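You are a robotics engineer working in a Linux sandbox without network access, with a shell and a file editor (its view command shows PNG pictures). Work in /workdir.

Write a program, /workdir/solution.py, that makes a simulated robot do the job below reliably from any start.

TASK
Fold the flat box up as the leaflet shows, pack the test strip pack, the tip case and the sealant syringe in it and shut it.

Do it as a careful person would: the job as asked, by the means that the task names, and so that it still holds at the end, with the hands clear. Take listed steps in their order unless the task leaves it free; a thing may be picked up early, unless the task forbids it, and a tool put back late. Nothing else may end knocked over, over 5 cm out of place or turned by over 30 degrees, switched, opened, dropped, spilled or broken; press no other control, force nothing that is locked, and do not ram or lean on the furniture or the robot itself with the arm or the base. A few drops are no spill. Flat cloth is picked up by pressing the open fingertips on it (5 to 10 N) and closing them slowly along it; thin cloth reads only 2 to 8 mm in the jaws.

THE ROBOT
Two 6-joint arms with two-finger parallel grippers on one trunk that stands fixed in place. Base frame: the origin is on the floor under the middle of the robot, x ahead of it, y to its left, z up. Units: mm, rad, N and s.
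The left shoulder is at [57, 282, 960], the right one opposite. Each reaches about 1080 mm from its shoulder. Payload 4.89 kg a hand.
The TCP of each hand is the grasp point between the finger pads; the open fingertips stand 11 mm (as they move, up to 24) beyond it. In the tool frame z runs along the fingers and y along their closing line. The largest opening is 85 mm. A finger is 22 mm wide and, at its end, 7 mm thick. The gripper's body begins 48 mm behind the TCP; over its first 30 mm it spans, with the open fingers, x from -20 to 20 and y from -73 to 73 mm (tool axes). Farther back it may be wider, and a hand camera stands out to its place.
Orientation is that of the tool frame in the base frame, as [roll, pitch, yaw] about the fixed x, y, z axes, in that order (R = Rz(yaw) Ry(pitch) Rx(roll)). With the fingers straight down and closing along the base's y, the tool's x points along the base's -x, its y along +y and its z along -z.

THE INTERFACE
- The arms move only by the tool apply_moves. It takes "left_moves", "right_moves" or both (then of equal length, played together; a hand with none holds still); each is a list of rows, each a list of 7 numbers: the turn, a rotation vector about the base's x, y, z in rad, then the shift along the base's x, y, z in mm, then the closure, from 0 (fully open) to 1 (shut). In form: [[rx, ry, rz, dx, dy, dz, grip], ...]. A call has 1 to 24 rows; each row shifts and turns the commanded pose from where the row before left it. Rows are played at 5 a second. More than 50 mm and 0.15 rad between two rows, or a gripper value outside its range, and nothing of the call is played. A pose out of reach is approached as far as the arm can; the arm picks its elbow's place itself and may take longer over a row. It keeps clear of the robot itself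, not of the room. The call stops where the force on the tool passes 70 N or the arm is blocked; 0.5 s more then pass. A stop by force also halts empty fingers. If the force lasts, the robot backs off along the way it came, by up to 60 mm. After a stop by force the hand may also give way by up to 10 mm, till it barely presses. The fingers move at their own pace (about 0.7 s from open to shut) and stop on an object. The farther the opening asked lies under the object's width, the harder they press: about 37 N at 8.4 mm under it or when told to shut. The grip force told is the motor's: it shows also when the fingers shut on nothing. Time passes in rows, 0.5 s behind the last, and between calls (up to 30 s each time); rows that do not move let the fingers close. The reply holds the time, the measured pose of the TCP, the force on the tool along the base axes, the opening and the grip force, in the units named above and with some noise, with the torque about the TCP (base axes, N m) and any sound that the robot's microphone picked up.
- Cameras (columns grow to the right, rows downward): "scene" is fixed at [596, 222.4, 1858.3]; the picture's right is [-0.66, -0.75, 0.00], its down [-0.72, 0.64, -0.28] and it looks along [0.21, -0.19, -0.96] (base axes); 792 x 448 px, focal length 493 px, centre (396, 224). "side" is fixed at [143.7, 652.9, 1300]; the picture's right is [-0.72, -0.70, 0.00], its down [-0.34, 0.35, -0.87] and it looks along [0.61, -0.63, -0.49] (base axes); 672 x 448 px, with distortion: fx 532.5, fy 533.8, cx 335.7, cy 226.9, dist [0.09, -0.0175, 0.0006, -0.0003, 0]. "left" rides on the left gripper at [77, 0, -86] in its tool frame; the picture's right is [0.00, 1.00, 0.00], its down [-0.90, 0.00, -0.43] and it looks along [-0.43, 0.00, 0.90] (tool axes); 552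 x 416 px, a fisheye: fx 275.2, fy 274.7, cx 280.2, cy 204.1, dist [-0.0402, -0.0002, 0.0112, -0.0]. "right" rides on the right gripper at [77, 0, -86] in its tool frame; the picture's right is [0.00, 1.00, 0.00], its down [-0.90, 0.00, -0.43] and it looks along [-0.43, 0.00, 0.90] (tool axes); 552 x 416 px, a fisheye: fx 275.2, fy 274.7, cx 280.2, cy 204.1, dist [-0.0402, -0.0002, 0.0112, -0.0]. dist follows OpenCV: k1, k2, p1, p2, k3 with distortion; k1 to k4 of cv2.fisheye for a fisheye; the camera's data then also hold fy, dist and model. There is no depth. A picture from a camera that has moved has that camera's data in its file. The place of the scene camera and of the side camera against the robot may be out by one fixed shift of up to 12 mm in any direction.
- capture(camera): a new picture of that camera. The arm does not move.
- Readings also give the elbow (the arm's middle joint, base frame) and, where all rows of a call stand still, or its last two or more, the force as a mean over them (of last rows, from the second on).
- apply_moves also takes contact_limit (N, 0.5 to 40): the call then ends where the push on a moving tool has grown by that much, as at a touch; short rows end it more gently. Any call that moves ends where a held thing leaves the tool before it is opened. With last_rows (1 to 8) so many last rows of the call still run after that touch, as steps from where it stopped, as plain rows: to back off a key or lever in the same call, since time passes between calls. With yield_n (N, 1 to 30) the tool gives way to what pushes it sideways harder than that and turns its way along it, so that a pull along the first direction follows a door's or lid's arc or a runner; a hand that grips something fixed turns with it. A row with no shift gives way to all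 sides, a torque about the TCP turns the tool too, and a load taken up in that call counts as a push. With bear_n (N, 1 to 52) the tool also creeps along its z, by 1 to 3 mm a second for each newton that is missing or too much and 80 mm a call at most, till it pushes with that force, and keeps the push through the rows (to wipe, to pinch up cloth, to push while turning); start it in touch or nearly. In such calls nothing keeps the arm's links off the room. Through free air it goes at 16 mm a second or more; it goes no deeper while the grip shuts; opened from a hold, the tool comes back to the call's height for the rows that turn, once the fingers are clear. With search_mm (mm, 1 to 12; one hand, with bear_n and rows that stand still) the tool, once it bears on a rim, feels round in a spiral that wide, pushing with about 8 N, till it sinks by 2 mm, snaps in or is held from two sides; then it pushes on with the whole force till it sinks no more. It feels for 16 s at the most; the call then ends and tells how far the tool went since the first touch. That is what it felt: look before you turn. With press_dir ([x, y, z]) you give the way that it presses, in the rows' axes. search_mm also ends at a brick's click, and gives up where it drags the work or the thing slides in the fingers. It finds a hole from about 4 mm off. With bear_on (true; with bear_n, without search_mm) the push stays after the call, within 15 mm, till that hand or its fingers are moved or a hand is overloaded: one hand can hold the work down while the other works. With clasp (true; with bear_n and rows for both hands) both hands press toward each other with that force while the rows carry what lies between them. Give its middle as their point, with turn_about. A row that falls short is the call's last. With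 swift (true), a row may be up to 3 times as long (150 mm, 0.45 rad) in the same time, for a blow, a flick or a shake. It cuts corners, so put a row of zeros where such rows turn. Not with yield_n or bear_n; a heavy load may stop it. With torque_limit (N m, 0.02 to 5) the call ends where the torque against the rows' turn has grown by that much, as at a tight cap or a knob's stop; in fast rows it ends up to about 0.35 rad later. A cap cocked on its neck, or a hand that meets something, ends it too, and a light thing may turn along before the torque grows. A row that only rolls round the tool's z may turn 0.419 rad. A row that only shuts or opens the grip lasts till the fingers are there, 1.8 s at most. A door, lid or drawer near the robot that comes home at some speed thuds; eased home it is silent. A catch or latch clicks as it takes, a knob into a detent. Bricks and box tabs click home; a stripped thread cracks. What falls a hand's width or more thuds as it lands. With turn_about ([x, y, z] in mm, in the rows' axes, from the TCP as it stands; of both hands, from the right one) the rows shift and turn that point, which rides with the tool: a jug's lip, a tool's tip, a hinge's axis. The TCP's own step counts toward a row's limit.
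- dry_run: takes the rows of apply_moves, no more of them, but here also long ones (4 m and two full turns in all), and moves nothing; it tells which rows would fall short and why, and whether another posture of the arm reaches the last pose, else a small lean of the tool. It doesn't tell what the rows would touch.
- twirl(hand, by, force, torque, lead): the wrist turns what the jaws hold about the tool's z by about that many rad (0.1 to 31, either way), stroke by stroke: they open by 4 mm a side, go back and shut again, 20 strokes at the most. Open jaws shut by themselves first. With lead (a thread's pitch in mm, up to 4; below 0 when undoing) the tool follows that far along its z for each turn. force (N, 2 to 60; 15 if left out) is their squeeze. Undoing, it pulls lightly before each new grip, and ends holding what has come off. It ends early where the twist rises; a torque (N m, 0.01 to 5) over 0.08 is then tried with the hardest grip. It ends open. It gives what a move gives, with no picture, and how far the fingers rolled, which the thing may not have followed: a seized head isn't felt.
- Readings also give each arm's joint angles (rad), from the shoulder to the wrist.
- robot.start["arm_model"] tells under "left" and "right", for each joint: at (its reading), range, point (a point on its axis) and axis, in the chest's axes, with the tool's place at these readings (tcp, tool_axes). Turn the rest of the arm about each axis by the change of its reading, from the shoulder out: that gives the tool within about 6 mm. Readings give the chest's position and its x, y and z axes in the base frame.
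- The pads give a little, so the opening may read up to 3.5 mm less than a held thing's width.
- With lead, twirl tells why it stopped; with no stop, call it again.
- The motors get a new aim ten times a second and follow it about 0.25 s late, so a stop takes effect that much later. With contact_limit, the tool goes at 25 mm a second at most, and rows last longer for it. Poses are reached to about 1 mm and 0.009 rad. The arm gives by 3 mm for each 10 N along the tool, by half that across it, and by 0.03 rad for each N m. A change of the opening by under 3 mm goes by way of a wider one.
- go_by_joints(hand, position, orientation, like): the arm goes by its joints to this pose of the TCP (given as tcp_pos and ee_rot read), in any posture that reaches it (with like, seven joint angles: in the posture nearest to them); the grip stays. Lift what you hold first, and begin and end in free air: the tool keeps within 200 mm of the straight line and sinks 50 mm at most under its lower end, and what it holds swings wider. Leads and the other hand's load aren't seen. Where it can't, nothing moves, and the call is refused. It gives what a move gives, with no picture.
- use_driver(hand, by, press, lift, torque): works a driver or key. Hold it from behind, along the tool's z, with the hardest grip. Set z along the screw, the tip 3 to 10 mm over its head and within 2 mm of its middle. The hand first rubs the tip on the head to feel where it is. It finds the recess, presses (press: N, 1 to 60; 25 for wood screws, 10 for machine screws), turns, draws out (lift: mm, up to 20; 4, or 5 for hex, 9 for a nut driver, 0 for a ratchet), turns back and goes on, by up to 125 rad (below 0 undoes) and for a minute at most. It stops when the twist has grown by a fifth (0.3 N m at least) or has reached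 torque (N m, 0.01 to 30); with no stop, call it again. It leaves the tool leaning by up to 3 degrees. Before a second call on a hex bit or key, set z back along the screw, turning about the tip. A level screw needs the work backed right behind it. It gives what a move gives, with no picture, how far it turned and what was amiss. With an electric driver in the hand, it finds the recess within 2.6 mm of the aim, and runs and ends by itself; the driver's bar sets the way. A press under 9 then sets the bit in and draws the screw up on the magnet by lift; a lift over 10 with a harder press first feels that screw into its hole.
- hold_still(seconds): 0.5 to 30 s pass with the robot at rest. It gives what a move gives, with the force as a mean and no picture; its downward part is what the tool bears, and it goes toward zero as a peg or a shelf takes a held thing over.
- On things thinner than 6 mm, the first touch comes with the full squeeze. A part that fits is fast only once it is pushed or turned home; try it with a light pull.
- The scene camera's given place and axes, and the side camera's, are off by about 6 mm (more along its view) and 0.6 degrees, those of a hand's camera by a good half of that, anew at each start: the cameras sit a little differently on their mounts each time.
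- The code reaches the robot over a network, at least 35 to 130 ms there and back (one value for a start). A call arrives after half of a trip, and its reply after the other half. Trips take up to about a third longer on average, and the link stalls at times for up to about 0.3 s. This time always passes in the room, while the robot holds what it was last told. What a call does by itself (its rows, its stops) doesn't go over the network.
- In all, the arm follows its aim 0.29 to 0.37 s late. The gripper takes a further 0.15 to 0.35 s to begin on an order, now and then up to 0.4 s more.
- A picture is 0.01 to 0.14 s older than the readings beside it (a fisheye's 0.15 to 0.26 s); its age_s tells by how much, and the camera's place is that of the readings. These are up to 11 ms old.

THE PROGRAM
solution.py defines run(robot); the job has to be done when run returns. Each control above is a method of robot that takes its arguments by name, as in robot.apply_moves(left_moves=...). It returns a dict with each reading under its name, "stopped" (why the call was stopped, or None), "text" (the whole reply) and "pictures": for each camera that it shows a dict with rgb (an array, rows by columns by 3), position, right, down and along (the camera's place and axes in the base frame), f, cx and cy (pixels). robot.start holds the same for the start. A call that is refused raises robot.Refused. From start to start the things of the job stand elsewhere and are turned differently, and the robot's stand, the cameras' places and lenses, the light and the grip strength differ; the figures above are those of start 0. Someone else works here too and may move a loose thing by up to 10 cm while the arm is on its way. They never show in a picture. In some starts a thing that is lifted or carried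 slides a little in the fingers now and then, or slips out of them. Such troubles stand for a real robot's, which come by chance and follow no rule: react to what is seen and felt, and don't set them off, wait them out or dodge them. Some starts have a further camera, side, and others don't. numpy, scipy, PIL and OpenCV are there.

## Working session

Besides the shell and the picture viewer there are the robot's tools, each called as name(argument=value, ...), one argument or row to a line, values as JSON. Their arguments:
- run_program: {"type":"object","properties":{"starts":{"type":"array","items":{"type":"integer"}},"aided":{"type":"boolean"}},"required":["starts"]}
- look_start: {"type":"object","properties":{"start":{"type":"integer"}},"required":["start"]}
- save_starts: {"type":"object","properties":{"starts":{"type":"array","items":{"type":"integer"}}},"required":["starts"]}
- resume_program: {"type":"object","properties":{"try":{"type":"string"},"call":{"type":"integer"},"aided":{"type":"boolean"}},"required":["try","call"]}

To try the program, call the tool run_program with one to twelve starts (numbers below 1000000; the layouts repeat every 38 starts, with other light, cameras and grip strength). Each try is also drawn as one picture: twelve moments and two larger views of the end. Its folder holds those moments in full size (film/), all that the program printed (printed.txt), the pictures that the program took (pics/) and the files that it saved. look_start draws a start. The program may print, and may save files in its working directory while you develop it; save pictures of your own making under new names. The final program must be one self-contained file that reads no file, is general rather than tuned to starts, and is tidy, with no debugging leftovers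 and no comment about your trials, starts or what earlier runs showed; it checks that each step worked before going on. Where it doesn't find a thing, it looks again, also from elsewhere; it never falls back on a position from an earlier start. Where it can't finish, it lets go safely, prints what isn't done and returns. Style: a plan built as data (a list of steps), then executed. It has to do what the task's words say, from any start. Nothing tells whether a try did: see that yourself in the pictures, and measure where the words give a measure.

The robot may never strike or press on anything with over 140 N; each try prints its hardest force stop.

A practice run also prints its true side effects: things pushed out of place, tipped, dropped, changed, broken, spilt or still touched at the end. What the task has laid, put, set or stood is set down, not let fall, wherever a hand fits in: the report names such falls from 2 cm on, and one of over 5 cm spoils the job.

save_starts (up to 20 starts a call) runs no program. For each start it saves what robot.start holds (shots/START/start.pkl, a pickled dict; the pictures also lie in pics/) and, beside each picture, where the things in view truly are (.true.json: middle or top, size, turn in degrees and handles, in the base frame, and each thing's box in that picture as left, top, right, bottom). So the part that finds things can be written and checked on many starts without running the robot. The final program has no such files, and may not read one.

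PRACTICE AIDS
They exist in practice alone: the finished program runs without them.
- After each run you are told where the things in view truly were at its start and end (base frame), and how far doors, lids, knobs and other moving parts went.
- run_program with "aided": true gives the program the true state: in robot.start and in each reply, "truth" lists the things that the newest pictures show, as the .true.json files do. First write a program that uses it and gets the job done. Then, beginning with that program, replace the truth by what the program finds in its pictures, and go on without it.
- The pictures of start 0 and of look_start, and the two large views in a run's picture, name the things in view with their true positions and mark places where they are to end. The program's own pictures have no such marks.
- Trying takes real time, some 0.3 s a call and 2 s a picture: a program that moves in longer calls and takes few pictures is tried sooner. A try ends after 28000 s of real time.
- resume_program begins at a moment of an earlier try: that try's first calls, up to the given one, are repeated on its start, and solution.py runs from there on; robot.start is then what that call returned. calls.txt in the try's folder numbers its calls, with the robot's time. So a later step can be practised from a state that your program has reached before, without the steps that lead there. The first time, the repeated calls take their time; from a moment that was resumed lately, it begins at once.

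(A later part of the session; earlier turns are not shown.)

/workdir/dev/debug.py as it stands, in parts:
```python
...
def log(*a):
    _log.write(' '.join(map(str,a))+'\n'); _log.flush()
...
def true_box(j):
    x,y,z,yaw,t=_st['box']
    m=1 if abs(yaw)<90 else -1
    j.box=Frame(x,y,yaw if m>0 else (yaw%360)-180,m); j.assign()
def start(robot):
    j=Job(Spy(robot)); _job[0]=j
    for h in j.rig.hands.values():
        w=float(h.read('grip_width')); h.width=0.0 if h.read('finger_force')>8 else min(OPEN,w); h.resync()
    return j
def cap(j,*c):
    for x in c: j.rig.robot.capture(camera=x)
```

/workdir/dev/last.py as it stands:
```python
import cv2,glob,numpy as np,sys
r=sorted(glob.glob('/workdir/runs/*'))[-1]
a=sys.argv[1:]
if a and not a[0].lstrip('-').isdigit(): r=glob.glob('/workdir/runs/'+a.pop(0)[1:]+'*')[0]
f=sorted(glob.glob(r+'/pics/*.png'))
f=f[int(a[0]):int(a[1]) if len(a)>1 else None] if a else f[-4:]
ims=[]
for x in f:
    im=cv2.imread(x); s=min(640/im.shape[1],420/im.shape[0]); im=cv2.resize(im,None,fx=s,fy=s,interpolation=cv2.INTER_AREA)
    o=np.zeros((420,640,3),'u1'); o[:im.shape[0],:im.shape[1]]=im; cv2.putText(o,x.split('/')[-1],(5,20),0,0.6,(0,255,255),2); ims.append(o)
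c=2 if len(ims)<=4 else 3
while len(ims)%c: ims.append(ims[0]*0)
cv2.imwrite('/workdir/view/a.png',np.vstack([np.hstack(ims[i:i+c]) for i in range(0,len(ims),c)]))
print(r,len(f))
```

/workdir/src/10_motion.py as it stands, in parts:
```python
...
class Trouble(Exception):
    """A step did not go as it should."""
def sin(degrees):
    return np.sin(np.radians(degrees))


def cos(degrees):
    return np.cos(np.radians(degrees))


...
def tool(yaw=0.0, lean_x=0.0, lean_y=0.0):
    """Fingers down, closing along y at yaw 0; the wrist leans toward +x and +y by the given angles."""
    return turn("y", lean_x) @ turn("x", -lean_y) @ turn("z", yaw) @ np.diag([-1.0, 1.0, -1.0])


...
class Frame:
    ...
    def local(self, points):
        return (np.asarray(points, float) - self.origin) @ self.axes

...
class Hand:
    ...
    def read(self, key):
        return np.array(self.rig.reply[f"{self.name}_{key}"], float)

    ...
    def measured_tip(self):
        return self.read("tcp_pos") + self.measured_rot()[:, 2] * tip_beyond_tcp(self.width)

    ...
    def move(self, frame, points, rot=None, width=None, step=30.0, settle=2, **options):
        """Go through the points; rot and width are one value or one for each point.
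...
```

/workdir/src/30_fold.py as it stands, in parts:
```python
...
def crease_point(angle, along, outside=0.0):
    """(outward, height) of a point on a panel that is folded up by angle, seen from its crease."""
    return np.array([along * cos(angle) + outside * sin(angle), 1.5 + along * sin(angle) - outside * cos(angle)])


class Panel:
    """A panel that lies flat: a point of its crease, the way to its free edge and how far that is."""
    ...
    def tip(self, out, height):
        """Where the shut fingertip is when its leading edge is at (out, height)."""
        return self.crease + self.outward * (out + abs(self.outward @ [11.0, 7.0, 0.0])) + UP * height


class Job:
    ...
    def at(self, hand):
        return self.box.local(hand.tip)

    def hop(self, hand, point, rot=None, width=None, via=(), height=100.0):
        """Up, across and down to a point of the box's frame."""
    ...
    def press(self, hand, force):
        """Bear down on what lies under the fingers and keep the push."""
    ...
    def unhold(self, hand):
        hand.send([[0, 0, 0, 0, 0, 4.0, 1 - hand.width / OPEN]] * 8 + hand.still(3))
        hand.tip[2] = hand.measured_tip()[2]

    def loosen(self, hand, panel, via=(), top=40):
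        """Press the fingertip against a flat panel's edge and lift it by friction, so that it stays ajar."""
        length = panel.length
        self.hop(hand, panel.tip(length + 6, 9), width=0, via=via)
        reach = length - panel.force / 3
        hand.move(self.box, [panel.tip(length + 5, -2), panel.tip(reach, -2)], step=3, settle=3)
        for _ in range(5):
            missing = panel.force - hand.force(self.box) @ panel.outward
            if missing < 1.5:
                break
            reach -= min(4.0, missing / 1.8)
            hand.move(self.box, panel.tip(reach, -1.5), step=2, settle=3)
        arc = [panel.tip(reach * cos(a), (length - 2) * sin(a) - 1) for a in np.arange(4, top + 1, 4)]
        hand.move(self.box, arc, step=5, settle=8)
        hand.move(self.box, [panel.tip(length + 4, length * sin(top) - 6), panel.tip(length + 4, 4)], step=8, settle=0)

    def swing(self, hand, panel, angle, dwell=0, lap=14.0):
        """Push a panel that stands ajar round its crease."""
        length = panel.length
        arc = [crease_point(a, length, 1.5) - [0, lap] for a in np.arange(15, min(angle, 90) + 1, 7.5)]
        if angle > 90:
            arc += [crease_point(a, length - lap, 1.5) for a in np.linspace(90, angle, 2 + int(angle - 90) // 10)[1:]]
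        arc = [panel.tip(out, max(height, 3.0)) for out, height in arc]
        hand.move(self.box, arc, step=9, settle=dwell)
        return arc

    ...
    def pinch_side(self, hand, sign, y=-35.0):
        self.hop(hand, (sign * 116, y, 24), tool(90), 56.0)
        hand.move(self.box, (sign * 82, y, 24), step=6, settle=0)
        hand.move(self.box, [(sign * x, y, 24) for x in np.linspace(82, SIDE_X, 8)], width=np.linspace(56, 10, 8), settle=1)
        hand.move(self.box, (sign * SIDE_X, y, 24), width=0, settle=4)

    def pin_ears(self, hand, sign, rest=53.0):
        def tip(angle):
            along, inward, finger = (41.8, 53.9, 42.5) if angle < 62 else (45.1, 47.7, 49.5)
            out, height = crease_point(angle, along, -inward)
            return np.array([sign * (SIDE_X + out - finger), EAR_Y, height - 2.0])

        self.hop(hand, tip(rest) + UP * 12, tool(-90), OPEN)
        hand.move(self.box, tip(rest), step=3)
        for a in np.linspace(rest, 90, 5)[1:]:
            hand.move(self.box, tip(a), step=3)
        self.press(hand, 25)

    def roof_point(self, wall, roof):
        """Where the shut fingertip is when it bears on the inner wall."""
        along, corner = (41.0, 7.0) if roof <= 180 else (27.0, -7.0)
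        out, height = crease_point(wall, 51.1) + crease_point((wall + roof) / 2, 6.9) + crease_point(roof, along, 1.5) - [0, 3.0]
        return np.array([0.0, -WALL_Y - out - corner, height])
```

View /workdir/view/a.png

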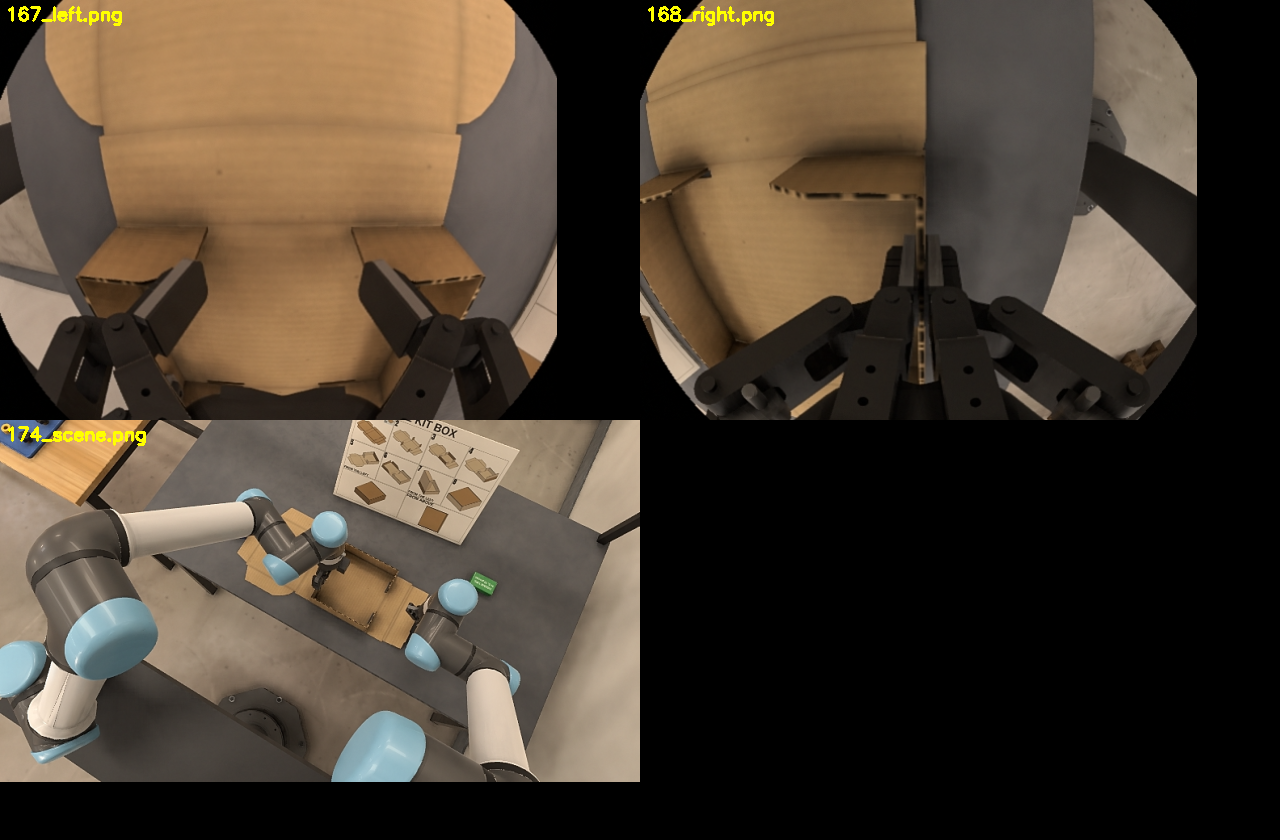

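```bash
cd /workdir && sed -i 's/max(height, 3.0)/max(height, 0.5)/' src/30_fold.py && cat > dev/t.py <<'E'
def run(robot):
    j=start(robot); true_box(j)
    F,L=j.front,j.rear
    iw=Panel((0,-146),(0,-1),53.5,12)
    j.swing(F,iw,90,2,12)
    for w,r in ((15,105),(30,120),(45,135),(60,148),(75,160),(90,172),(92,180),(92,195),(92,210),(92,225),(92,240),(92,255),(92,265),(90,270),(88,270),(86,270)):
        F.move(j.box,j.roof_point(w,r),step=5,settle=2)
        if r in (172,225): cap(j,'right')
    cap(j,'right','side')
E
dev/mk dev/debug.py dev/t.py
```

```text
(no output)
```

resume_program(
  try="013_start2",
  call=141,
  aided=true,
)

```text
start 2: the program ran to its end; ended at 349 s after 21 calls; force stops 0; side effects: kit box right back ear is still touched; kit box left back ear is still touched; picture: runs/014_start2/film.png
truly, at the start (base frame, mm): flat box middle [725.0, -113.0, 741.0], turned 4.0 degrees; test strip pack middle [622.0, 310.0, 749.0], turned -64.0 degrees; flat box inside top [725.0, -112.0, 743.0], turned 4.0 degrees; tip case middle [834.0, -412.0, 750.0], turned 90.0 degrees; sealant syringe middle [583.0, -355.0, 750.0], turned -145.0 degrees; flat box left front ear middle [612.0, -239.0, 741.0], turned to -0.0 degrees (shut 90.0, open 0.0); flat box inner wall middle [738.0, -287.0, 741.0], turned to -0.0 degrees (shut 90.0, open 0.0); flat box left lid wing middle [597.0, 110.0, 741.0], turned to 0.0 degrees (shut 90.0, open 0.0); flat box wall top middle [736.0, -259.0, 741.0], turned to -0.0 degrees (shut 90.0, open 0.0); flat box front wall middle [734.0, -230.0, 741.0], turned to -0.0 degrees (shut 90.0, open 0.0); flat box left back ear middle [595.0, -6.0, 741.0], turned to 0.0 degrees (shut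 90.0, open 0.0); flat box lid middle [709.0, 115.0, 741.0], turned to 0.0 degrees (shut 90.0, open 0.0); flat box lid flap middle [701.0, 223.0, 741.0], turned to 0.0 degrees (shut 90.0, open 0.0); flat box left side middle [604.0, -122.0, 741.0], turned to 0.0 degrees (shut 90.0, open 0.0); flat box back wall middle [717.0, 4.0, 741.0], turned to -0.0 degrees (shut 90.0, open 0.0); flat box right front ear middle [856.0, -222.0, 741.0], turned to -0.0 degrees (shut 90.0, open 0.0)
truly, at the end (base frame, mm): flat box middle [638.0, -91.0, 741.0], turned 0.0 degrees; test strip pack middle [616.0, 327.0, 749.0], turned -71.0 degrees; flat box inside top [638.0, -89.0, 743.0], turned 0.0 degrees; tip case middle [834.0, -412.0, 750.0], turned 90.0 degrees; sealant syringe middle [583.0, -355.0, 750.0], turned -145.0 degrees; flat box back wall middle [638.0, 26.0, 742.0], turned to 0.2 degrees (shut 90.0, open 0.0); flat box front wall middle [637.0, -208.0, 742.0], turned to -0.0 degrees (shut 90.0, open 0.0); flat box right back ear middle [705.0, -3.0, 766.0], turned to 90.7 degrees (shut 90.0, open 0.0); flat box right front ear middle [704.0, -179.0, 766.0], turned to 90.0 degrees (shut 90.0, open 0.0); flat box left back ear middle [571.0, -3.0, 766.0], turned to 90.1 degrees (shut 90.0, open 0.0); flat box left front ear middle [571.0, -179.0, 766.0], turned to 89.4 degrees (shut 90.0, open 0.0); flat box wall top middle [637.0, -237.0, 742.0], turned to 5.0 degrees (shut 90.0, open 0.0); flat box inner wall middle [637.0, -258.0, 760.0], turned to 41.4 degrees (shut 90.0, open 0.0); flat box right side middle [733.0, -91.0, 767.0], turned to 92.0 degrees (shut 90.0, open 0.0); flat box left side middle [542.0, -91.0, 767.0], turned to 91.9 degrees (shut 90.0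, open 0.0); flat box lid middle [638.0, 138.0, 742.0], turned to -0.2 degrees (shut 90.0, open 0.0)
truly, parts that move: flat box left front ear turns from 90 (shut) to 0 (open) degrees: -0 at the start, -0 to 154.4 on the way, 89.4 at the end; flat box inner wall turns from 90 (shut) to 0 (open) degrees: -0 at the start, -0 to 80.7 on the way, 41.4 at the end; flat box left lid wing turns from 90 (shut) to 0 (open) degrees: 0 at the start, -0.1 to 0.2 on the way, 0.1 at the end; flat box wall top turns from 90 (shut) to 0 (open) degrees: -0 at the start, -0 to 18.5 on the way, 5 at the end; flat box front wall turns from 90 (shut) to 0 (open) degrees: -0 at the start, -0.1 to 12.5 on the way, -0 at the end; flat box left back ear turns from 90 (shut) to 0 (open) degrees: 0 at the start, 0 to 153 on the way, 90.1 at the end; flat box lid turns from 90 (shut) to 0 (open) degrees: 0 at the start, -0.2 to 0.1 on the way, -0.2 at the end; flat box lid flap turns from 90 (shut) to 0 (open) degrees: 0 at the start, 0 to 0 on the way, -0 at the end
```

```bash
cd /workdir && dev/lg 30; python3 dev/last.py -4
```

```text
/workdir/runs/014_start2 14:25
#1 322s r -0,-155,46 F -2,-2,8 w0 box=(638,-91,741,0,0) pack=(616,327,749,-71,0) IW=81 WT=15 LBE=90 
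#2 324s r 1,-142,60 F -1,-2,-1 w0 box=(638,-91,742,0,0) IW=78 FW=12 
#3 326s r -0,-125,70 F 0,0,-1 w0 box=(638,-91,741,0,0) IW=42 FW=0 WT=5 
#4 328s r 1,-107,74 F 1,-0,-0 w0 RBE=91 
#5 330s r 0,-87,75 F 1,-0,-1 w0 IW=41 
#6 332s r -0,-70,72 F 1,0,0 w0 
#7 334s r -1,-54,64 F 0,-1,-0 w0 
#9 336s r -0,-51,57 F -1,-0,1 w0 
#10 337s r -1,-50,50 F -0,-0,0 w0 
#11 339s r -1,-52,42 F 0,-1,-1 w0 
#12 340s r 0,-56,36 F -0,0,1 w0 
#14 342s r 0,-60,31 F 1,0,1 w0 
#15 344s r -0,-67,27 F -1,-0,-0 w0 LS=91 
#16 345s r -0,-72,25 F 0,-0,0 w0 LS=92 
#17 346s r -0,-76,24 F -0,1,-0 w0 
#18 348s r 0,-77,25 F -1,1,0 w0 
#19 349s r 1,-78,24 F -0,-1,-1 w0 
/workdir/runs/014_start2 4
```

View /workdir/view/a.png

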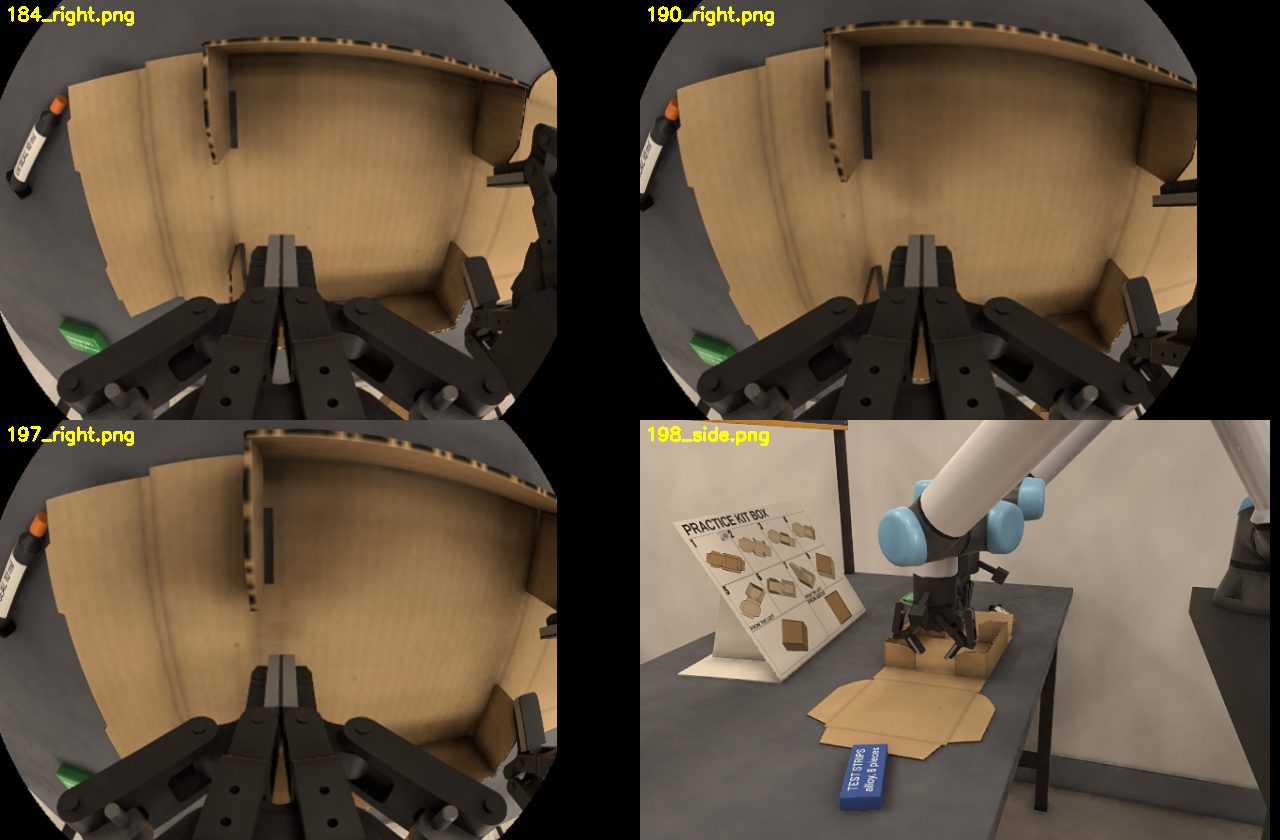

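```bash
cd /workdir && python3 - <<'E'
p='src/30_fold.py'; s=open(p).read()
s=s.replace("self.press(hand, 25)","self.press(hand, 11)")
s=s.replace("crease_point((wall + roof) / 2, 6.9)","crease_point(min(roof, wall + 90), 6.9)").replace("(41.0, 7.0)","(38.0, 7.0)").replace("(27.0, -7.0)","(25.0, -7.0)")
open(p,'w').write(s)
E
cat > dev/t.py <<'E'
def run(robot):
    j=start(robot); true_box(j)
    F,L=j.front,j.rear
    fw=Panel((0,-91.5),(0,-1),108,9)
    j.loosen(F,fw,via=[(-140,-150)],top=36); true_box(j)
    j.pinch_side(F,-1,-50)
    j.unhold(L); true_box(j)
    j.pin_ears(L,1,51)
    F.move(j.box,j.at(F),width=30,settle=3)
    j.hop(F,fw.tip(114,8),width=0,via=[(-100,-150)])
    j.swing(F,fw,90,2,12)
    for w,r in ((92,105),(92,120),(92,135),(92,150),(92,165),(92,180),(92,195),(92,210),(92,225),(92,240),(92,255),(92,265),(90,270),(88,270),(86,270)):
        F.move(j.box,j.roof_point(w,r),step=5,settle=2)
        if r in (180,225): cap(j,'right')
    cap(j,'right','side')
E
dev/mk dev/debug.py dev/t.py
```

```text
(no output)
```

resume_program(
  try="013_start2",
  call=105,
  aided=true,
)

```text
start 2: the program ran to its end; ended at 350 s after 54 calls; force stops 0; side effects: kit box right back ear is still touched; kit box left back ear is still touched; picture: runs/015_start2/film.png
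truly, at the start (base frame, mm): flat box middle [725.0, -113.0, 741.0], turned 4.0 degrees; test strip pack middle [622.0, 310.0, 749.0], turned -64.0 degrees; flat box inside top [725.0, -112.0, 743.0], turned 4.0 degrees; tip case middle [834.0, -412.0, 750.0], turned 90.0 degrees; sealant syringe middle [583.0, -355.0, 750.0], turned -145.0 degrees; flat box left front ear middle [612.0, -239.0, 741.0], turned to -0.0 degrees (shut 90.0, open 0.0); flat box inner wall middle [738.0, -287.0, 741.0], turned to -0.0 degrees (shut 90.0, open 0.0); flat box left lid wing middle [597.0, 110.0, 741.0], turned to 0.0 degrees (shut 90.0, open 0.0); flat box wall top middle [736.0, -259.0, 741.0], turned to -0.0 degrees (shut 90.0, open 0.0); flat box front wall middle [734.0, -230.0, 741.0], turned to -0.0 degrees (shut 90.0, open 0.0); flat box left back ear middle [595.0, -6.0, 741.0], turned to 0.0 degrees (shut 90.0, open 0.0); flat box lid middle [709.0, 115.0, 741.0], turned to 0.0 degrees (shut 90.0, open 0.0); flat box lid flap middle [701.0, 223.0, 741.0], turned to 0.0 degrees (shut 90.0, open 0.0); flat box left side middle [604.0, -122.0, 741.0], turned to 0.0 degrees (shut 90.0, open 0.0); flat box back wall middle [717.0, 4.0, 741.0], turned to -0.0 degrees (shut 90.0, open 0.0); flat box right front ear middle [856.0, -222.0, 741.0], turned to -0.0 degrees (shut 90.0, open 0.0)
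truly, at the end (base frame, mm): flat box middle [638.0, -93.0, 741.0], turned 0.0 degrees; test strip pack middle [616.0, 326.0, 749.0], turned -71.0 degrees; flat box inside top [638.0, -91.0, 743.0], turned 0.0 degrees; tip case middle [834.0, -412.0, 750.0], turned 90.0 degrees; sealant syringe middle [583.0, -355.0, 750.0], turned -145.0 degrees; flat box back wall middle [638.0, 25.0, 741.0], turned to 0.1 degrees (shut 90.0, open 0.0); flat box front wall middle [638.0, -210.0, 742.0], turned to 0.9 degrees (shut 90.0, open 0.0); flat box left back ear middle [571.0, -4.0, 766.0], turned to 88.8 degrees (shut 90.0, open 0.0); flat box right back ear middle [705.0, -4.0, 766.0], turned to 88.9 degrees (shut 90.0, open 0.0); flat box right front ear middle [704.0, -181.0, 766.0], turned to 90.0 degrees (shut 90.0, open 0.0); flat box left front ear middle [571.0, -181.0, 766.0], turned to 89.4 degrees (shut 90.0, open 0.0); flat box wall top middle [638.0, -239.0, 742.0], turned to -0.8 degrees (shut 90.0, open 0.0); flat box inner wall middle [638.0, -267.0, 742.0], turned to -0.9 degrees (shut 90.0, open 0.0); flat box left side middle [542.0, -92.0, 767.0], turned to 92.0 degrees (shut 90.0, open 0.0); flat box right side middle [733.0, -93.0, 767.0], turned to 92.0 degrees (shut 90.0, open 0.0); flat box lid middle [638.0, 137.0, 742.0], turned to -0.1 degrees (shut 90.0, open 0.0)
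truly, parts that move: flat box left front ear turns from 90 (shut) to 0 (open) degrees: -0 at the start, -0 to 154.4 on the way, 89.4 at the end; flat box inner wall turns from 90 (shut) to 0 (open) degrees: -0 at the start, -1.1 to -0 on the way, -0.9 at the end; flat box left lid wing turns from 90 (shut) to 0 (open) degrees: 0 at the start, -0.1 to 0.2 on the way, 0.1 at the end; flat box wall top turns from 90 (shut) to 0 (open) degrees: -0 at the start, -0.9 to 0.1 on the way, -0.8 at the end; flat box front wall turns from 90 (shut) to 0 (open) degrees: -0 at the start, -0 to 1 on the way, 0.9 at the end; flat box left back ear turns from 90 (shut) to 0 (open) degrees: 0 at the start, 0 to 153 on the way, 88.8 at the end; flat box lid turns from 90 (shut) to 0 (open) degrees: 0 at the start, -0.1 to 0.1 on the way, -0.1 at the end; flat box lid flap turns from 90 (shut) to 0 (open) degrees: 0 at the start, 0 to 0 on the way, -0 at the end
```

```bash
cd /workdir && dev/lg 70 | grep -E "=|runs|stop|short"; python3 dev/last.py -4
```

```text
/workdir/runs/015_start2 14:31
#6 263s r -1,-179,60 F -0,1,-0 w0 box=(637,-92,741,0,0) IW=-1 WT=-1 FW=1 
#14 279s r -82,-48,23 F -3,-0,1 w57 LS=74 
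#15 282s r -97,-49,23 F -2,0,-0 w10 LS=85 
#16 284s r -97,-49,23 F -2,3,1 w3 LS=90 
#17 287s l -5,72,15 F 0,0,1 w85 box=(638,-92,741,0,0) LS=89 
#19 292s l 34,89,101 F 0,0,1 w85 box=(638,-92,742,0,0) LFE=89 
#23 298s l 39,88,66 F 1,-0,-0 w85 box=(638,-93,741,0,0) RS=50 
#24 300s l 28,88,63 F -0,-0,4 w85 box=(638,-92,741,0,0) RBE=88 RS=60 
#25 302s l 17,89,58 F -0,-0,3 w85 RBE=87 RS=71 
#26 304s l 8,87,53 F 1,0,2 w85 RBE=89 RS=79 
#27 306s l -0,88,46 F 0,-0,2 w85 RBE=88 RS=87 
#28 308s l -1,87,43 F -0,0,8 w87 LS=90 LBE=89 RBE=89 RS=90 
#29 310s r -97,-50,22 F 0,0,-0 w30 box=(638,-93,741,0,0) LS=92 RS=92 
#30 312s r -98,-50,100 F -0,-1,-0 w30 RBE=88 LBE=88 
#31 316s r 0,-211,101 F 0,0,0 w0 LBE=89 RBE=89 
#44 340s r -1,-54,40 F 0,-1,0 w0 LBE=88 
#48 345s r -1,-68,28 F 0,-1,0 w0 LBE=89 
/workdir/runs/015_start2 4
```

View /workdir/view/a.png

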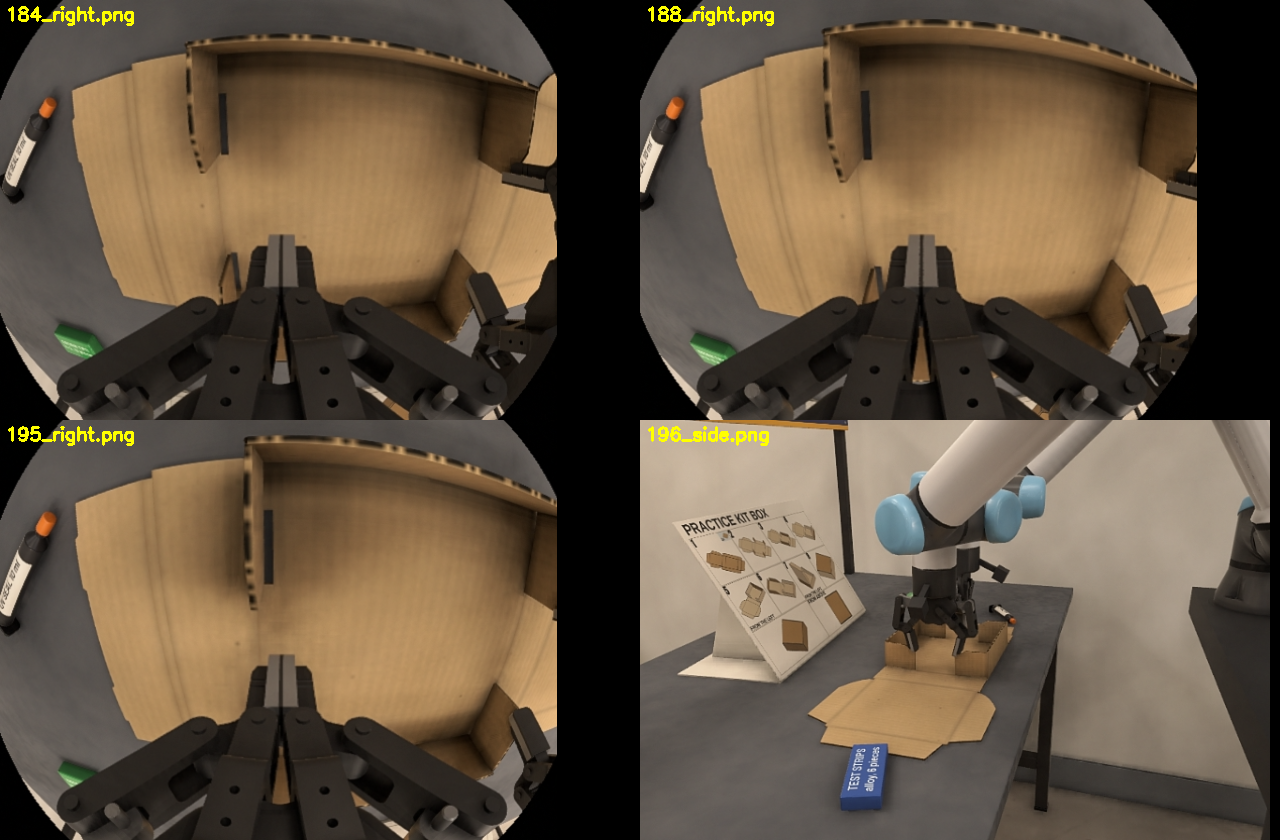

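```bash
cd /workdir && head -8 runs/015_start2/log.txt; sed -n 84,90p runs/013_start2/log.txt; python3 - <<'E'
import cv2
im=cv2.imread('/workdir/runs/015_start2/pics/196_side.png')
a=cv2.resize(im[160:260,230:370],None,fx=5,fy=5,interpolation=cv2.INTER_CUBIC)
im=cv2.imread('/workdir/runs/013_start2/pics/167_left.png')
b=cv2.resize(im[240:340,110:230],None,fx=5,fy=5,interpolation=cv2.INTER_CUBIC)
import numpy as np
cv2.imwrite('/workdir/view/a.png',np.hstack([a,b]))
E
```

```text
#1 248s r -160,-21,99 F 0,0,0 w0 
#2 250s r -1,-215,101 F 0,-0,0 w0 
#3 253s r 0,-212,10 F -0,0,0 w0 
#4 256s r -0,-205,0 F -1,-2,6 w0 
#5 257s r -0,-204,-0 F -1,-9,6 w0 
#6 263s r -1,-179,60 F -0,1,-0 w0 box=(637,-92,741,0,0) IW=-1 WT=-1 FW=1 
#7 264s r -1,-179,60 F 0,-0,0 w0 
#8 267s r -2,-209,2 F 0,-0,0 w0 
#86 196s r 165,-16,101 F -0,-0,1 w0 
#87 198s r 165,-20,8 F -0,-0,0 w0 
#88 200s r 165,-20,9 F -1,-0,-0 w0 
#89 202s r 159,-21,0 F 6,-1,2 w0 
#90 204s r 158,-22,0 F 12,-2,2 w0 box=(637,-92,741,0,0) 
#91 209s r 142,-21,31 F 0,-1,-0 w0 box=(636,-92,741,0,0) RS=12 
#92 210s r 163,-20,4 F 0,-0,-0 w0 
```

```bash
cd /workdir && python3 - <<'E'
p='src/30_fold.py'; s=open(p).read()
a=s.index("    def loosen("); b=s.index("    def swing(")
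s=s[:a]+'''    def loosen(self, hand, panel, via=(), top=40):
        """Press the fingertip against a flat panel's edge and lift it by friction, so that it stays ajar."""
        length = panel.length
        rot = tool((90 if hand is self.front else -90) * abs(panel.outward[0]))
        self.hop(hand, panel.tip(length + 6, 9), rot, 0, via)
        for attempt in range(4):
            force = panel.force + 1.5 * attempt
            reach = length - force / 2.5
            hand.move(self.box, [panel.tip(length + 5, -2), panel.tip(length - 3, -2), panel.tip(reach, -0.8)], step=3, settle=3)
            for _ in range(3):
                missing = force - hand.force(self.box) @ panel.outward
                if missing < 1.0:
                    break
                reach -= min(3.0, missing / 2)
                hand.move(self.box, panel.tip(reach, -0.8), step=2, settle=3)
            arc = [panel.tip((reach - min(2.0, a / 4)) * cos(a), (length - 2) * sin(a) - 1) for a in np.arange(4, top + 1, 4)]
            hand.move(self.box, arc, step=8, settle=8)
            lifted = hand.force(self.box) @ panel.outward > 1.5
            hand.move(self.box, [panel.tip(length + 4, length * sin(top) - 6), panel.tip(length + 4, 4)], step=10, settle=0)
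            if lifted:
                return
        raise Trouble("a panel does not come off the table")

'''+s[b:]
s=s.replace("(out + abs(self.outward @ [11.0, 7.0, 0.0]))","(out + 7.0)")
open(p,'w').write(s)
E
sed -i 's/108,9)/108,11)/' dev/t.py
dev/mk dev/debug.py dev/t.py
```

```text
(no output)
```

resume_program(
  try="013_start2",
  call=105,
  aided=true,
)

```text
start 2: the program ran to its end; ended at 373 s after 62 calls; force stops 0; side effects: kit box right back ear is still touched; kit box left back ear is still touched; picture: runs/016_start2/film.png
truly, at the start (base frame, mm): flat box middle [725.0, -113.0, 741.0], turned 4.0 degrees; test strip pack middle [622.0, 310.0, 749.0], turned -64.0 degrees; flat box inside top [725.0, -112.0, 743.0], turned 4.0 degrees; tip case middle [834.0, -412.0, 750.0], turned 90.0 degrees; sealant syringe middle [583.0, -355.0, 750.0], turned -145.0 degrees; flat box left front ear middle [612.0, -239.0, 741.0], turned to -0.0 degrees (shut 90.0, open 0.0); flat box inner wall middle [738.0, -287.0, 741.0], turned to -0.0 degrees (shut 90.0, open 0.0); flat box left lid wing middle [597.0, 110.0, 741.0], turned to 0.0 degrees (shut 90.0, open 0.0); flat box wall top middle [736.0, -259.0, 741.0], turned to -0.0 degrees (shut 90.0, open 0.0); flat box front wall middle [734.0, -230.0, 741.0], turned to -0.0 degrees (shut 90.0, open 0.0); flat box left back ear middle [595.0, -6.0, 741.0], turned to 0.0 degrees (shut 90.0, open 0.0); flat box lid middle [709.0, 115.0, 741.0], turned to 0.0 degrees (shut 90.0, open 0.0); flat box lid flap middle [701.0, 223.0, 741.0], turned to 0.0 degrees (shut 90.0, open 0.0); flat box left side middle [604.0, -122.0, 741.0], turned to 0.0 degrees (shut 90.0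, open 0.0); flat box back wall middle [717.0, 4.0, 741.0], turned to -0.0 degrees (shut 90.0, open 0.0); flat box right front ear middle [856.0, -222.0, 741.0], turned to -0.0 degrees (shut 90.0, open 0.0)
truly, at the end (base frame, mm): flat box middle [637.0, -91.0, 741.0], turned 0.0 degrees; test strip pack middle [616.0, 327.0, 749.0], turned -71.0 degrees; flat box inside top [637.0, -89.0, 743.0], turned 0.0 degrees; tip case middle [834.0, -412.0, 750.0], turned 90.0 degrees; sealant syringe middle [583.0, -355.0, 750.0], turned -145.0 degrees; flat box back wall middle [637.0, 26.0, 741.0], turned to 0.1 degrees (shut 90.0, open 0.0); flat box front wall middle [637.0, -208.0, 743.0], turned to 4.3 degrees (shut 90.0, open 0.0); flat box left back ear middle [570.0, -2.0, 766.0], turned to 88.7 degrees (shut 90.0, open 0.0); flat box right back ear middle [704.0, -2.0, 766.0], turned to 89.7 degrees (shut 90.0, open 0.0); flat box left front ear middle [571.0, -180.0, 766.0], turned to 89.4 degrees (shut 90.0, open 0.0); flat box right front ear middle [704.0, -179.0, 766.0], turned to 90.0 degrees (shut 90.0, open 0.0); flat box wall top middle [637.0, -237.0, 746.0], turned to 6.8 degrees (shut 90.0, open 0.0); flat box inner wall middle [637.0, -265.0, 751.0], turned to -0.1 degrees (shut 90.0, open 0.0); flat box left side middle [541.0, -91.0, 767.0], turned to 92.0 degrees (shut 90.0, open 0.0); flat box right side middle [733.0, -91.0, 767.0], turned to 92.0 degrees (shut 90.0, open 0.0); flat box lid middle [636.0, 138.0, 742.0], turned to -0.1 degrees (shut 90.0, open 0.0)
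truly, parts that move: flat box left front ear turns from 90 (shut) to 0 (open) degrees: -0 at the start, -0 to 89.5 on the way, 89.4 at the end; flat box inner wall turns from 90 (shut) to 0 (open) degrees: -0 at the start, -1.6 to 12.8 on the way, -0.1 at the end; flat box left lid wing turns from 90 (shut) to 0 (open) degrees: 0 at the start, 0 to 0.1 on the way, 0.1 at the end; flat box wall top turns from 90 (shut) to 0 (open) degrees: -0 at the start, -0 to 21.7 on the way, 6.8 at the end; flat box front wall turns from 90 (shut) to 0 (open) degrees: -0 at the start, -0 to 20.5 on the way, 4.3 at the end; flat box left back ear turns from 90 (shut) to 0 (open) degrees: 0 at the start, 0 to 88.7 on the way, 88.7 at the end; flat box lid turns from 90 (shut) to 0 (open) degrees: 0 at the start, -0.1 to 0 on the way, -0.1 at the end; flat box lid flap turns from 90 (shut) to 0 (open) degrees: 0 at the start, 0 to 0 on the way, 0 at the end
```

```bash
cd /workdir && dev/lg 100 | sed -n 4,10p; dev/lg 70 | grep -E "FW=|IW=|WT=|runs|stop|short|click"
```

```text
#3 253s r -0,-213,10 F 1,0,-0 w0 
#4 256s r -0,-204,-0 F 0,-5,4 w0 
#5 258s r -0,-204,-0 F -0,-10,4 w0 
#6 259s r -0,-204,-0 F -1,-12,3 w0 box=(637,-92,741,0,0) 
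#7 263s r -1,-176,61 F 0,0,0 w0 IW=-2 WT=2 
#8 266s r -1,-208,3 F 0,-0,-0 w0 
#9 269s r -1,-204,0 F 2,-7,1 w0 
/workdir/runs/016_start2 14:38
#7 263s r -1,-176,61 F 0,0,0 w0 IW=-2 WT=2 
#12 276s r -2,-176,61 F 0,0,-0 w0 WT=3 
#16 288s r -1,-178,59 F 4,-4,1 w0 pack=(616,327,749,-71,0) IW=13 WT=22 FW=20 
#17 290s r -1,-211,3 F 0,-0,0 w0 IW=0 WT=7 FW=4 LFE=89 
```

```bash
cd /workdir && cat > dev/t.py <<'E'
def ang(j,*n):
    d={t['name'][9:]:t.get('now') for t in j.rig.reply['truth']}
    return [d.get(x) for x in n]
def run(robot):
    j=start(robot); true_box(j)
    F,L=j.front,j.rear
    fw=Panel((0,-91.5),(0,-1),108,9)
    for yaw,ex in ((0,0),(90,4)):
        j.hop(F,fw.tip(114+ex,9),tool(yaw),0,via=[(-140,-150)] if yaw==0 else [],height=60)
        F.move(j.box,[fw.tip(113+ex,-2),fw.tip(105+ex,-2),fw.tip(100.5+ex,-0.8)],step=3,settle=3)
        for z in (0,1,2,3,4,6,8,11,14,18):
            F.move(j.box,fw.tip(np.sqrt(100.5**2-z*z)+ex,z-0.8),step=3,settle=3)
            log('   >',yaw,z,j.box.local(F.measured_tip()),F.force(j.box),F.read('wrist_torque')*1000,F.read('grip_width'),ang(j,'front wall','wall top','inner wall'))
        F.move(j.box,[fw.tip(114+ex,14)],step=3,settle=3)
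        j.hop(F,fw.tip(90,-1),tool(yaw),height=30)
E
dev/mk dev/debug.py dev/t.py
```

```text
(no output)
```

resume_program(
  try="013_start2",
  call=105,
  aided=true,
)

```text
start 2: the program ran to its end; ended at 320 s after 43 calls; force stops 0; side effects: kit box is still touched; kit box inner is still touched; kit box back is still touched; picture: runs/017_start2/film.png
truly, at the start (base frame, mm): flat box middle [725.0, -113.0, 741.0], turned 4.0 degrees; test strip pack middle [622.0, 310.0, 749.0], turned -64.0 degrees; flat box inside top [725.0, -112.0, 743.0], turned 4.0 degrees; tip case middle [834.0, -412.0, 750.0], turned 90.0 degrees; sealant syringe middle [583.0, -355.0, 750.0], turned -145.0 degrees; flat box left front ear middle [612.0, -239.0, 741.0], turned to -0.0 degrees (shut 90.0, open 0.0); flat box inner wall middle [738.0, -287.0, 741.0], turned to -0.0 degrees (shut 90.0, open 0.0); flat box left lid wing middle [597.0, 110.0, 741.0], turned to 0.0 degrees (shut 90.0, open 0.0); flat box wall top middle [736.0, -259.0, 741.0], turned to -0.0 degrees (shut 90.0, open 0.0); flat box front wall middle [734.0, -230.0, 741.0], turned to -0.0 degrees (shut 90.0, open 0.0); flat box left back ear middle [595.0, -6.0, 741.0], turned to 0.0 degrees (shut 90.0, open 0.0); flat box lid middle [709.0, 115.0, 741.0], turned to 0.0 degrees (shut 90.0, open 0.0); flat box lid flap middle [701.0, 223.0, 741.0], turned to 0.0 degrees (shut 90.0, open 0.0); flat box left side middle [604.0, -122.0, 741.0], turned to 0.0 degrees (shut 90.0, open 0.0); flat box back wall middle [717.0, 4.0, 741.0], turned to -0.0 degrees (shut 90.0, open 0.0); flat box right front ear middle [856.0, -222.0, 741.0], turned to -0.0 degrees (shut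 90.0, open 0.0)
truly, at the end (base frame, mm): flat box middle [637.0, -90.0, 741.0], turned 0.0 degrees; test strip pack middle [616.0, 328.0, 749.0], turned -71.0 degrees; flat box inside top [637.0, -88.0, 743.0], turned 0.0 degrees; tip case middle [834.0, -412.0, 750.0], turned 90.0 degrees; sealant syringe middle [583.0, -355.0, 750.0], turned -145.0 degrees; flat box inner wall middle [637.0, -265.0, 741.0], turned to 0.1 degrees (shut 90.0, open 0.0); flat box back wall middle [638.0, 27.0, 741.0], turned to 0.1 degrees (shut 90.0, open 0.0); flat box wall top middle [637.0, -236.0, 741.0], turned to -0.1 degrees (shut 90.0, open 0.0); flat box front wall middle [637.0, -207.0, 741.0], turned to -0.0 degrees (shut 90.0, open 0.0); flat box left back ear middle [547.0, -1.0, 779.0], turned to 88.5 degrees (shut 90.0, open 0.0); flat box right back ear middle [728.0, -1.0, 779.0], turned to 88.7 degrees (shut 90.0, open 0.0); flat box left side middle [525.0, -90.0, 761.0], turned to 51.3 degrees (shut 90.0, open 0.0); flat box right side middle [750.0, -90.0, 761.0], turned to 50.7 degrees (shut 90.0, open 0.0); flat box left front ear middle [548.0, -179.0, 780.0], turned to 89.4 degrees (shut 90.0, open 0.0); flat box right front ear middle [727.0, -178.0, 780.0], turned to 90.0 degrees (shut 90.0, open 0.0); flat box lid middle [638.0, 139.0, 742.0], turned to 0.0 degrees (shut 90.0, open 0.0)
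truly, parts that move: flat box left front ear turns from 90 (shut) to 0 (open) degrees: -0 at the start, -0 to 89.5 on the way, 89.4 at the end; flat box inner wall turns from 90 (shut) to 0 (open) degrees: -0 at the start, -0 to 6.3 on the way, 0.1 at the end; flat box left lid wing turns from 90 (shut) to 0 (open) degrees: 0 at the start, 0 to 0.1 on the way, 0.1 at the end; flat box wall top turns from 90 (shut) to 0 (open) degrees: -0 at the start, -0.1 to 6.5 on the way, -0.1 at the end; flat box front wall turns from 90 (shut) to 0 (open) degrees: -0 at the start, -0 to 4.9 on the way, -0 at the end; flat box left back ear turns from 90 (shut) to 0 (open) degrees: 0 at the start, 0 to 88.5 on the way, 88.5 at the end; flat box lid turns from 90 (shut) to 0 (open) degrees: 0 at the start, 0 to 0 on the way, 0 at the end; flat box lid flap turns from 90 (shut) to 0 (open) degrees: 0 at the start, 0 to 0 on the way, 0 at the end
```

```bash
cd /workdir && dev/lg 100 | grep '>'
```

```text
   > 0 0 [  -1.  -203.3   -0.2] [ -0.2 -11.8   1.9] [-280.  -40.  -30.] 0.0 [-0.0, 0.0, -0.0]
   > 0 1 [  -1.  -203.2    0.3] [  0.6 -11.2  -0.3] [-240.  -20.   10.] 0.0 [0.2, 0.0, -0.0]
   > 0 2 [  -1.1 -203.2    0.8] [  0.5 -11.7   0.4] [-230.  -10.   10.] 0.0 [0.3, 0.2, 0.2]
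   > 0 3 [  -0.9 -202.7    1.7] [ -0.6 -14.    0.3] [-270.   10.  -20.] 0.0 [0.4, 0.7, 0.6]
   > 0 4 [  -0.9 -202.4    3.3] [ -1.7 -13.9   0.4] [-260.   30.   20.] 0.0 [0.4, 1.5, 1.4]
   > 0 6 [  -0.8 -202.3    5.4] [ -0.6 -11.1  -0.2] [-250.   20.  -30.] 0.0 [0.8, 2.2, 2.1]
   > 0 8 [  -1.  -202.     7.2] [  1.2 -12.9   0.5] [-270.   10.  -10.] 0.0 [0.9, 3.0, 3.0]
   > 0 11 [  -1.  -201.8    9.5] [  1.3 -10.3   1.5] [-230.  -30.  -40.] 0.0 [1.3, 3.9, 3.7]
   > 0 14 [  -1.  -201.1   12.6] [ -2.9 -11.    0.6] [-270.   20.   20.] 0.0 [1.4, 5.7, 5.5]
   > 0 18 [  -0.9 -200.4   16.2] [ -1.8 -12.2   2. ] [-240.   40.  -20.] 0.0 [2.6, 6.5, 6.3]
   > 90 0 [  -0.  -208.3    0.1] [ -1.7 -16.3   5.2] [-320.   40.   10.] 0.0 [-0.0, -0.1, 0.1]
   > 90 1 [   0.1 -208.1    0.2] [ -1.4 -13.7   0.1] [-320.   20.   50.] 0.0 [0.1, -0.1, 0.1]
   > 90 2 [   0.  -208.1    0.6] [  0.4 -14.3  -0.2] [-270.  -30.   10.] 0.0 [0.2, 0.1, 0.1]
   > 90 3 [   0.  -207.9    0.8] [ -1.4 -13.9  -0.4] [-300.   40.   40.] 0.0 [0.3, 0.1, 0.1]
   > 90 4 [   0.2 -207.9    2.4] [  0.6 -12.3   0.3] [-250.    0.   50.] 0.0 [0.9, 0.4, 0.2]
   > 90 6 [  -0.1 -207.4    3.9] [  1.7 -14.5  -0.7] [-300.  -10.   10.] 0.0 [1.2, 1.0, 0.8]
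   > 90 8 [  -0.2 -207.1    6.4] [ -1.2 -13.7   0.5] [-310.    0.   30.] 0.0 [1.8, 1.7, 1.4]
   > 90 11 [  -0.3 -206.8    9.1] [ -0.4 -10.5   0.9] [-240.  -50.  -10.] 0.0 [2.6, 2.4, 2.0]
   > 90 14 [  -0.  -206.6   12.6] [ -0.7 -10.3   0.3] [-210.  -20.   10.] 0.0 [3.9, 3.1, 2.7]
   > 90 18 [  -0.2 -205.7   16.7] [ 0.  -9.6  0.9] [-200.   20.  -10.] 0.0 [4.9, 4.5, 4.0]
```

```bash
cd /workdir && python3 - <<'E'
p='src/30_fold.py'; s=open(p).read()
s=s.replace('''            arc = [panel.tip((reach - min(2.0, a / 4)) * cos(a), (length - 2) * sin(a) - 1) for a in np.arange(4, top + 1, 4)]
            hand.move(self.box, arc, step=8, settle=8)''','''            travel = np.cumsum(np.linspace(0.8, 8.0, 60)) * np.degrees(1 / length)
            arc = [panel.tip((reach - min(1.0, a / 8)) * cos(a), (length - 2) * sin(a) - 1) for a in travel[travel < top + 2]]
            hand.move(self.box, arc, step=10, settle=8)''')
open(p,'w').write(s)
E
cat > dev/t.py <<'E'
def run(robot):
    j=start(robot); true_box(j)
    F,L=j.front,j.rear
    fw=Panel((0,-91.5),(0,-1),108,11)
    j.loosen(F,fw,via=[(-140,-150)],top=56); true_box(j)
    j.pinch_side(F,-1,-50)
    j.unhold(L); true_box(j)
    j.pin_ears(L,1,51)
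    F.move(j.box,j.at(F),width=30,settle=3)
    j.hop(F,fw.tip(114,8),width=0,via=[(-100,-150)])
    j.swing(F,fw,90,2,16)
    for w,r in ((92,105),(92,120),(92,135),(92,150),(92,165),(92,180),(92,195),(92,210),(92,225),(92,240),(92,255),(92,265),(90,270),(88,270),(86,270)):
        F.move(j.box,j.roof_point(w,r),step=5,settle=2)
        if r in (180,225): cap(j,'right')
    cap(j,'right','side')
E
dev/mk dev/debug.py dev/t.py
```

```text
(no output)
```

resume_program(
  try="013_start2",
  call=105,
  aided=true,
)

```text
start 2: the program ran to its end; ended at 391 s after 63 calls; force stops 0; side effects: kit box right back ear is still touched; kit box left back ear is still touched; kit box inner is still touched; picture: runs/018_start2/film.png
truly, at the start (base frame, mm): flat box middle [725.0, -113.0, 741.0], turned 4.0 degrees; test strip pack middle [622.0, 310.0, 749.0], turned -64.0 degrees; flat box inside top [725.0, -112.0, 743.0], turned 4.0 degrees; tip case middle [834.0, -412.0, 750.0], turned 90.0 degrees; sealant syringe middle [583.0, -355.0, 750.0], turned -145.0 degrees; flat box left front ear middle [612.0, -239.0, 741.0], turned to -0.0 degrees (shut 90.0, open 0.0); flat box inner wall middle [738.0, -287.0, 741.0], turned to -0.0 degrees (shut 90.0, open 0.0); flat box left lid wing middle [597.0, 110.0, 741.0], turned to 0.0 degrees (shut 90.0, open 0.0); flat box wall top middle [736.0, -259.0, 741.0], turned to -0.0 degrees (shut 90.0, open 0.0); flat box front wall middle [734.0, -230.0, 741.0], turned to -0.0 degrees (shut 90.0, open 0.0); flat box left back ear middle [595.0, -6.0, 741.0], turned to 0.0 degrees (shut 90.0, open 0.0); flat box lid middle [709.0, 115.0, 741.0], turned to 0.0 degrees (shut 90.0,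 open 0.0); flat box lid flap middle [701.0, 223.0, 741.0], turned to 0.0 degrees (shut 90.0, open 0.0); flat box left side middle [604.0, -122.0, 741.0], turned to 0.0 degrees (shut 90.0, open 0.0); flat box back wall middle [717.0, 4.0, 741.0], turned to -0.0 degrees (shut 90.0, open 0.0); flat box right front ear middle [856.0, -222.0, 741.0], turned to -0.0 degrees (shut 90.0, open 0.0)
truly, at the end (base frame, mm): flat box middle [636.0, -101.0, 741.0], turned 0.0 degrees; test strip pack middle [616.0, 327.0, 749.0], turned -71.0 degrees; flat box inside top [636.0, -99.0, 743.0], turned 0.0 degrees; tip case middle [834.0, -412.0, 750.0], turned 90.0 degrees; sealant syringe middle [583.0, -355.0, 750.0], turned -145.0 degrees; flat box wall top middle [636.0, -190.0, 792.0], turned to 97.5 degrees (shut 90.0, open 0.0); flat box inner wall middle [636.0, -175.0, 769.0], turned to 57.1 degrees (shut 90.0, open 0.0); flat box front wall middle [636.0, -193.0, 767.0], turned to 88.7 degrees (shut 90.0, open 0.0); flat box back wall middle [637.0, 17.0, 741.0], turned to 0.1 degrees (shut 90.0, open 0.0); flat box left back ear middle [569.0, -6.0, 766.0], turned to 78.6 degrees (shut 90.0, open 0.0); flat box right back ear middle [705.0, -8.0, 766.0], turned to 79.6 degrees (shut 90.0, open 0.0); flat box right front ear middle [702.0, -190.0, 766.0], turned to 89.6 degrees (shut 90.0, open 0.0); flat box left front ear middle [569.0, -188.0, 766.0], turned to 89.6 degrees (shut 90.0, open 0.0); flat box right side middle [732.0, -101.0, 767.0], turned to 91.5 degrees (shut 90.0, open 0.0); flat box left side middle [541.0, -100.0, 767.0], turned to 91.5 degrees (shut 90.0, open 0.0); flat box lid middle [638.0, 129.0, 742.0], turned to -0.1 degrees (shut 90.0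, open 0.0)
truly, parts that move: flat box left front ear turns from 90 (shut) to 0 (open) degrees: -0 at the start, -0 to 90.1 on the way, 89.6 at the end; flat box inner wall turns from 90 (shut) to 0 (open) degrees: -0 at the start, -0.3 to 57.7 on the way, 57.1 at the end; flat box left lid wing turns from 90 (shut) to 0 (open) degrees: 0 at the start, 0 to 0.1 on the way, 0.1 at the end; flat box wall top turns from 90 (shut) to 0 (open) degrees: -0 at the start, -0 to 97.5 on the way, 97.5 at the end; flat box front wall turns from 90 (shut) to 0 (open) degrees: -0 at the start, -0 to 90.5 on the way, 88.7 at the end; flat box left back ear turns from 90 (shut) to 0 (open) degrees: 0 at the start, 0 to 91.4 on the way, 78.6 at the end; flat box lid turns from 90 (shut) to 0 (open) degrees: 0 at the start, -0.1 to 0 on the way, -0.1 at the end; flat box lid flap turns from 90 (shut) to 0 (open) degrees: 0 at the start, 0 to 0 on the way, 0 at the end
```

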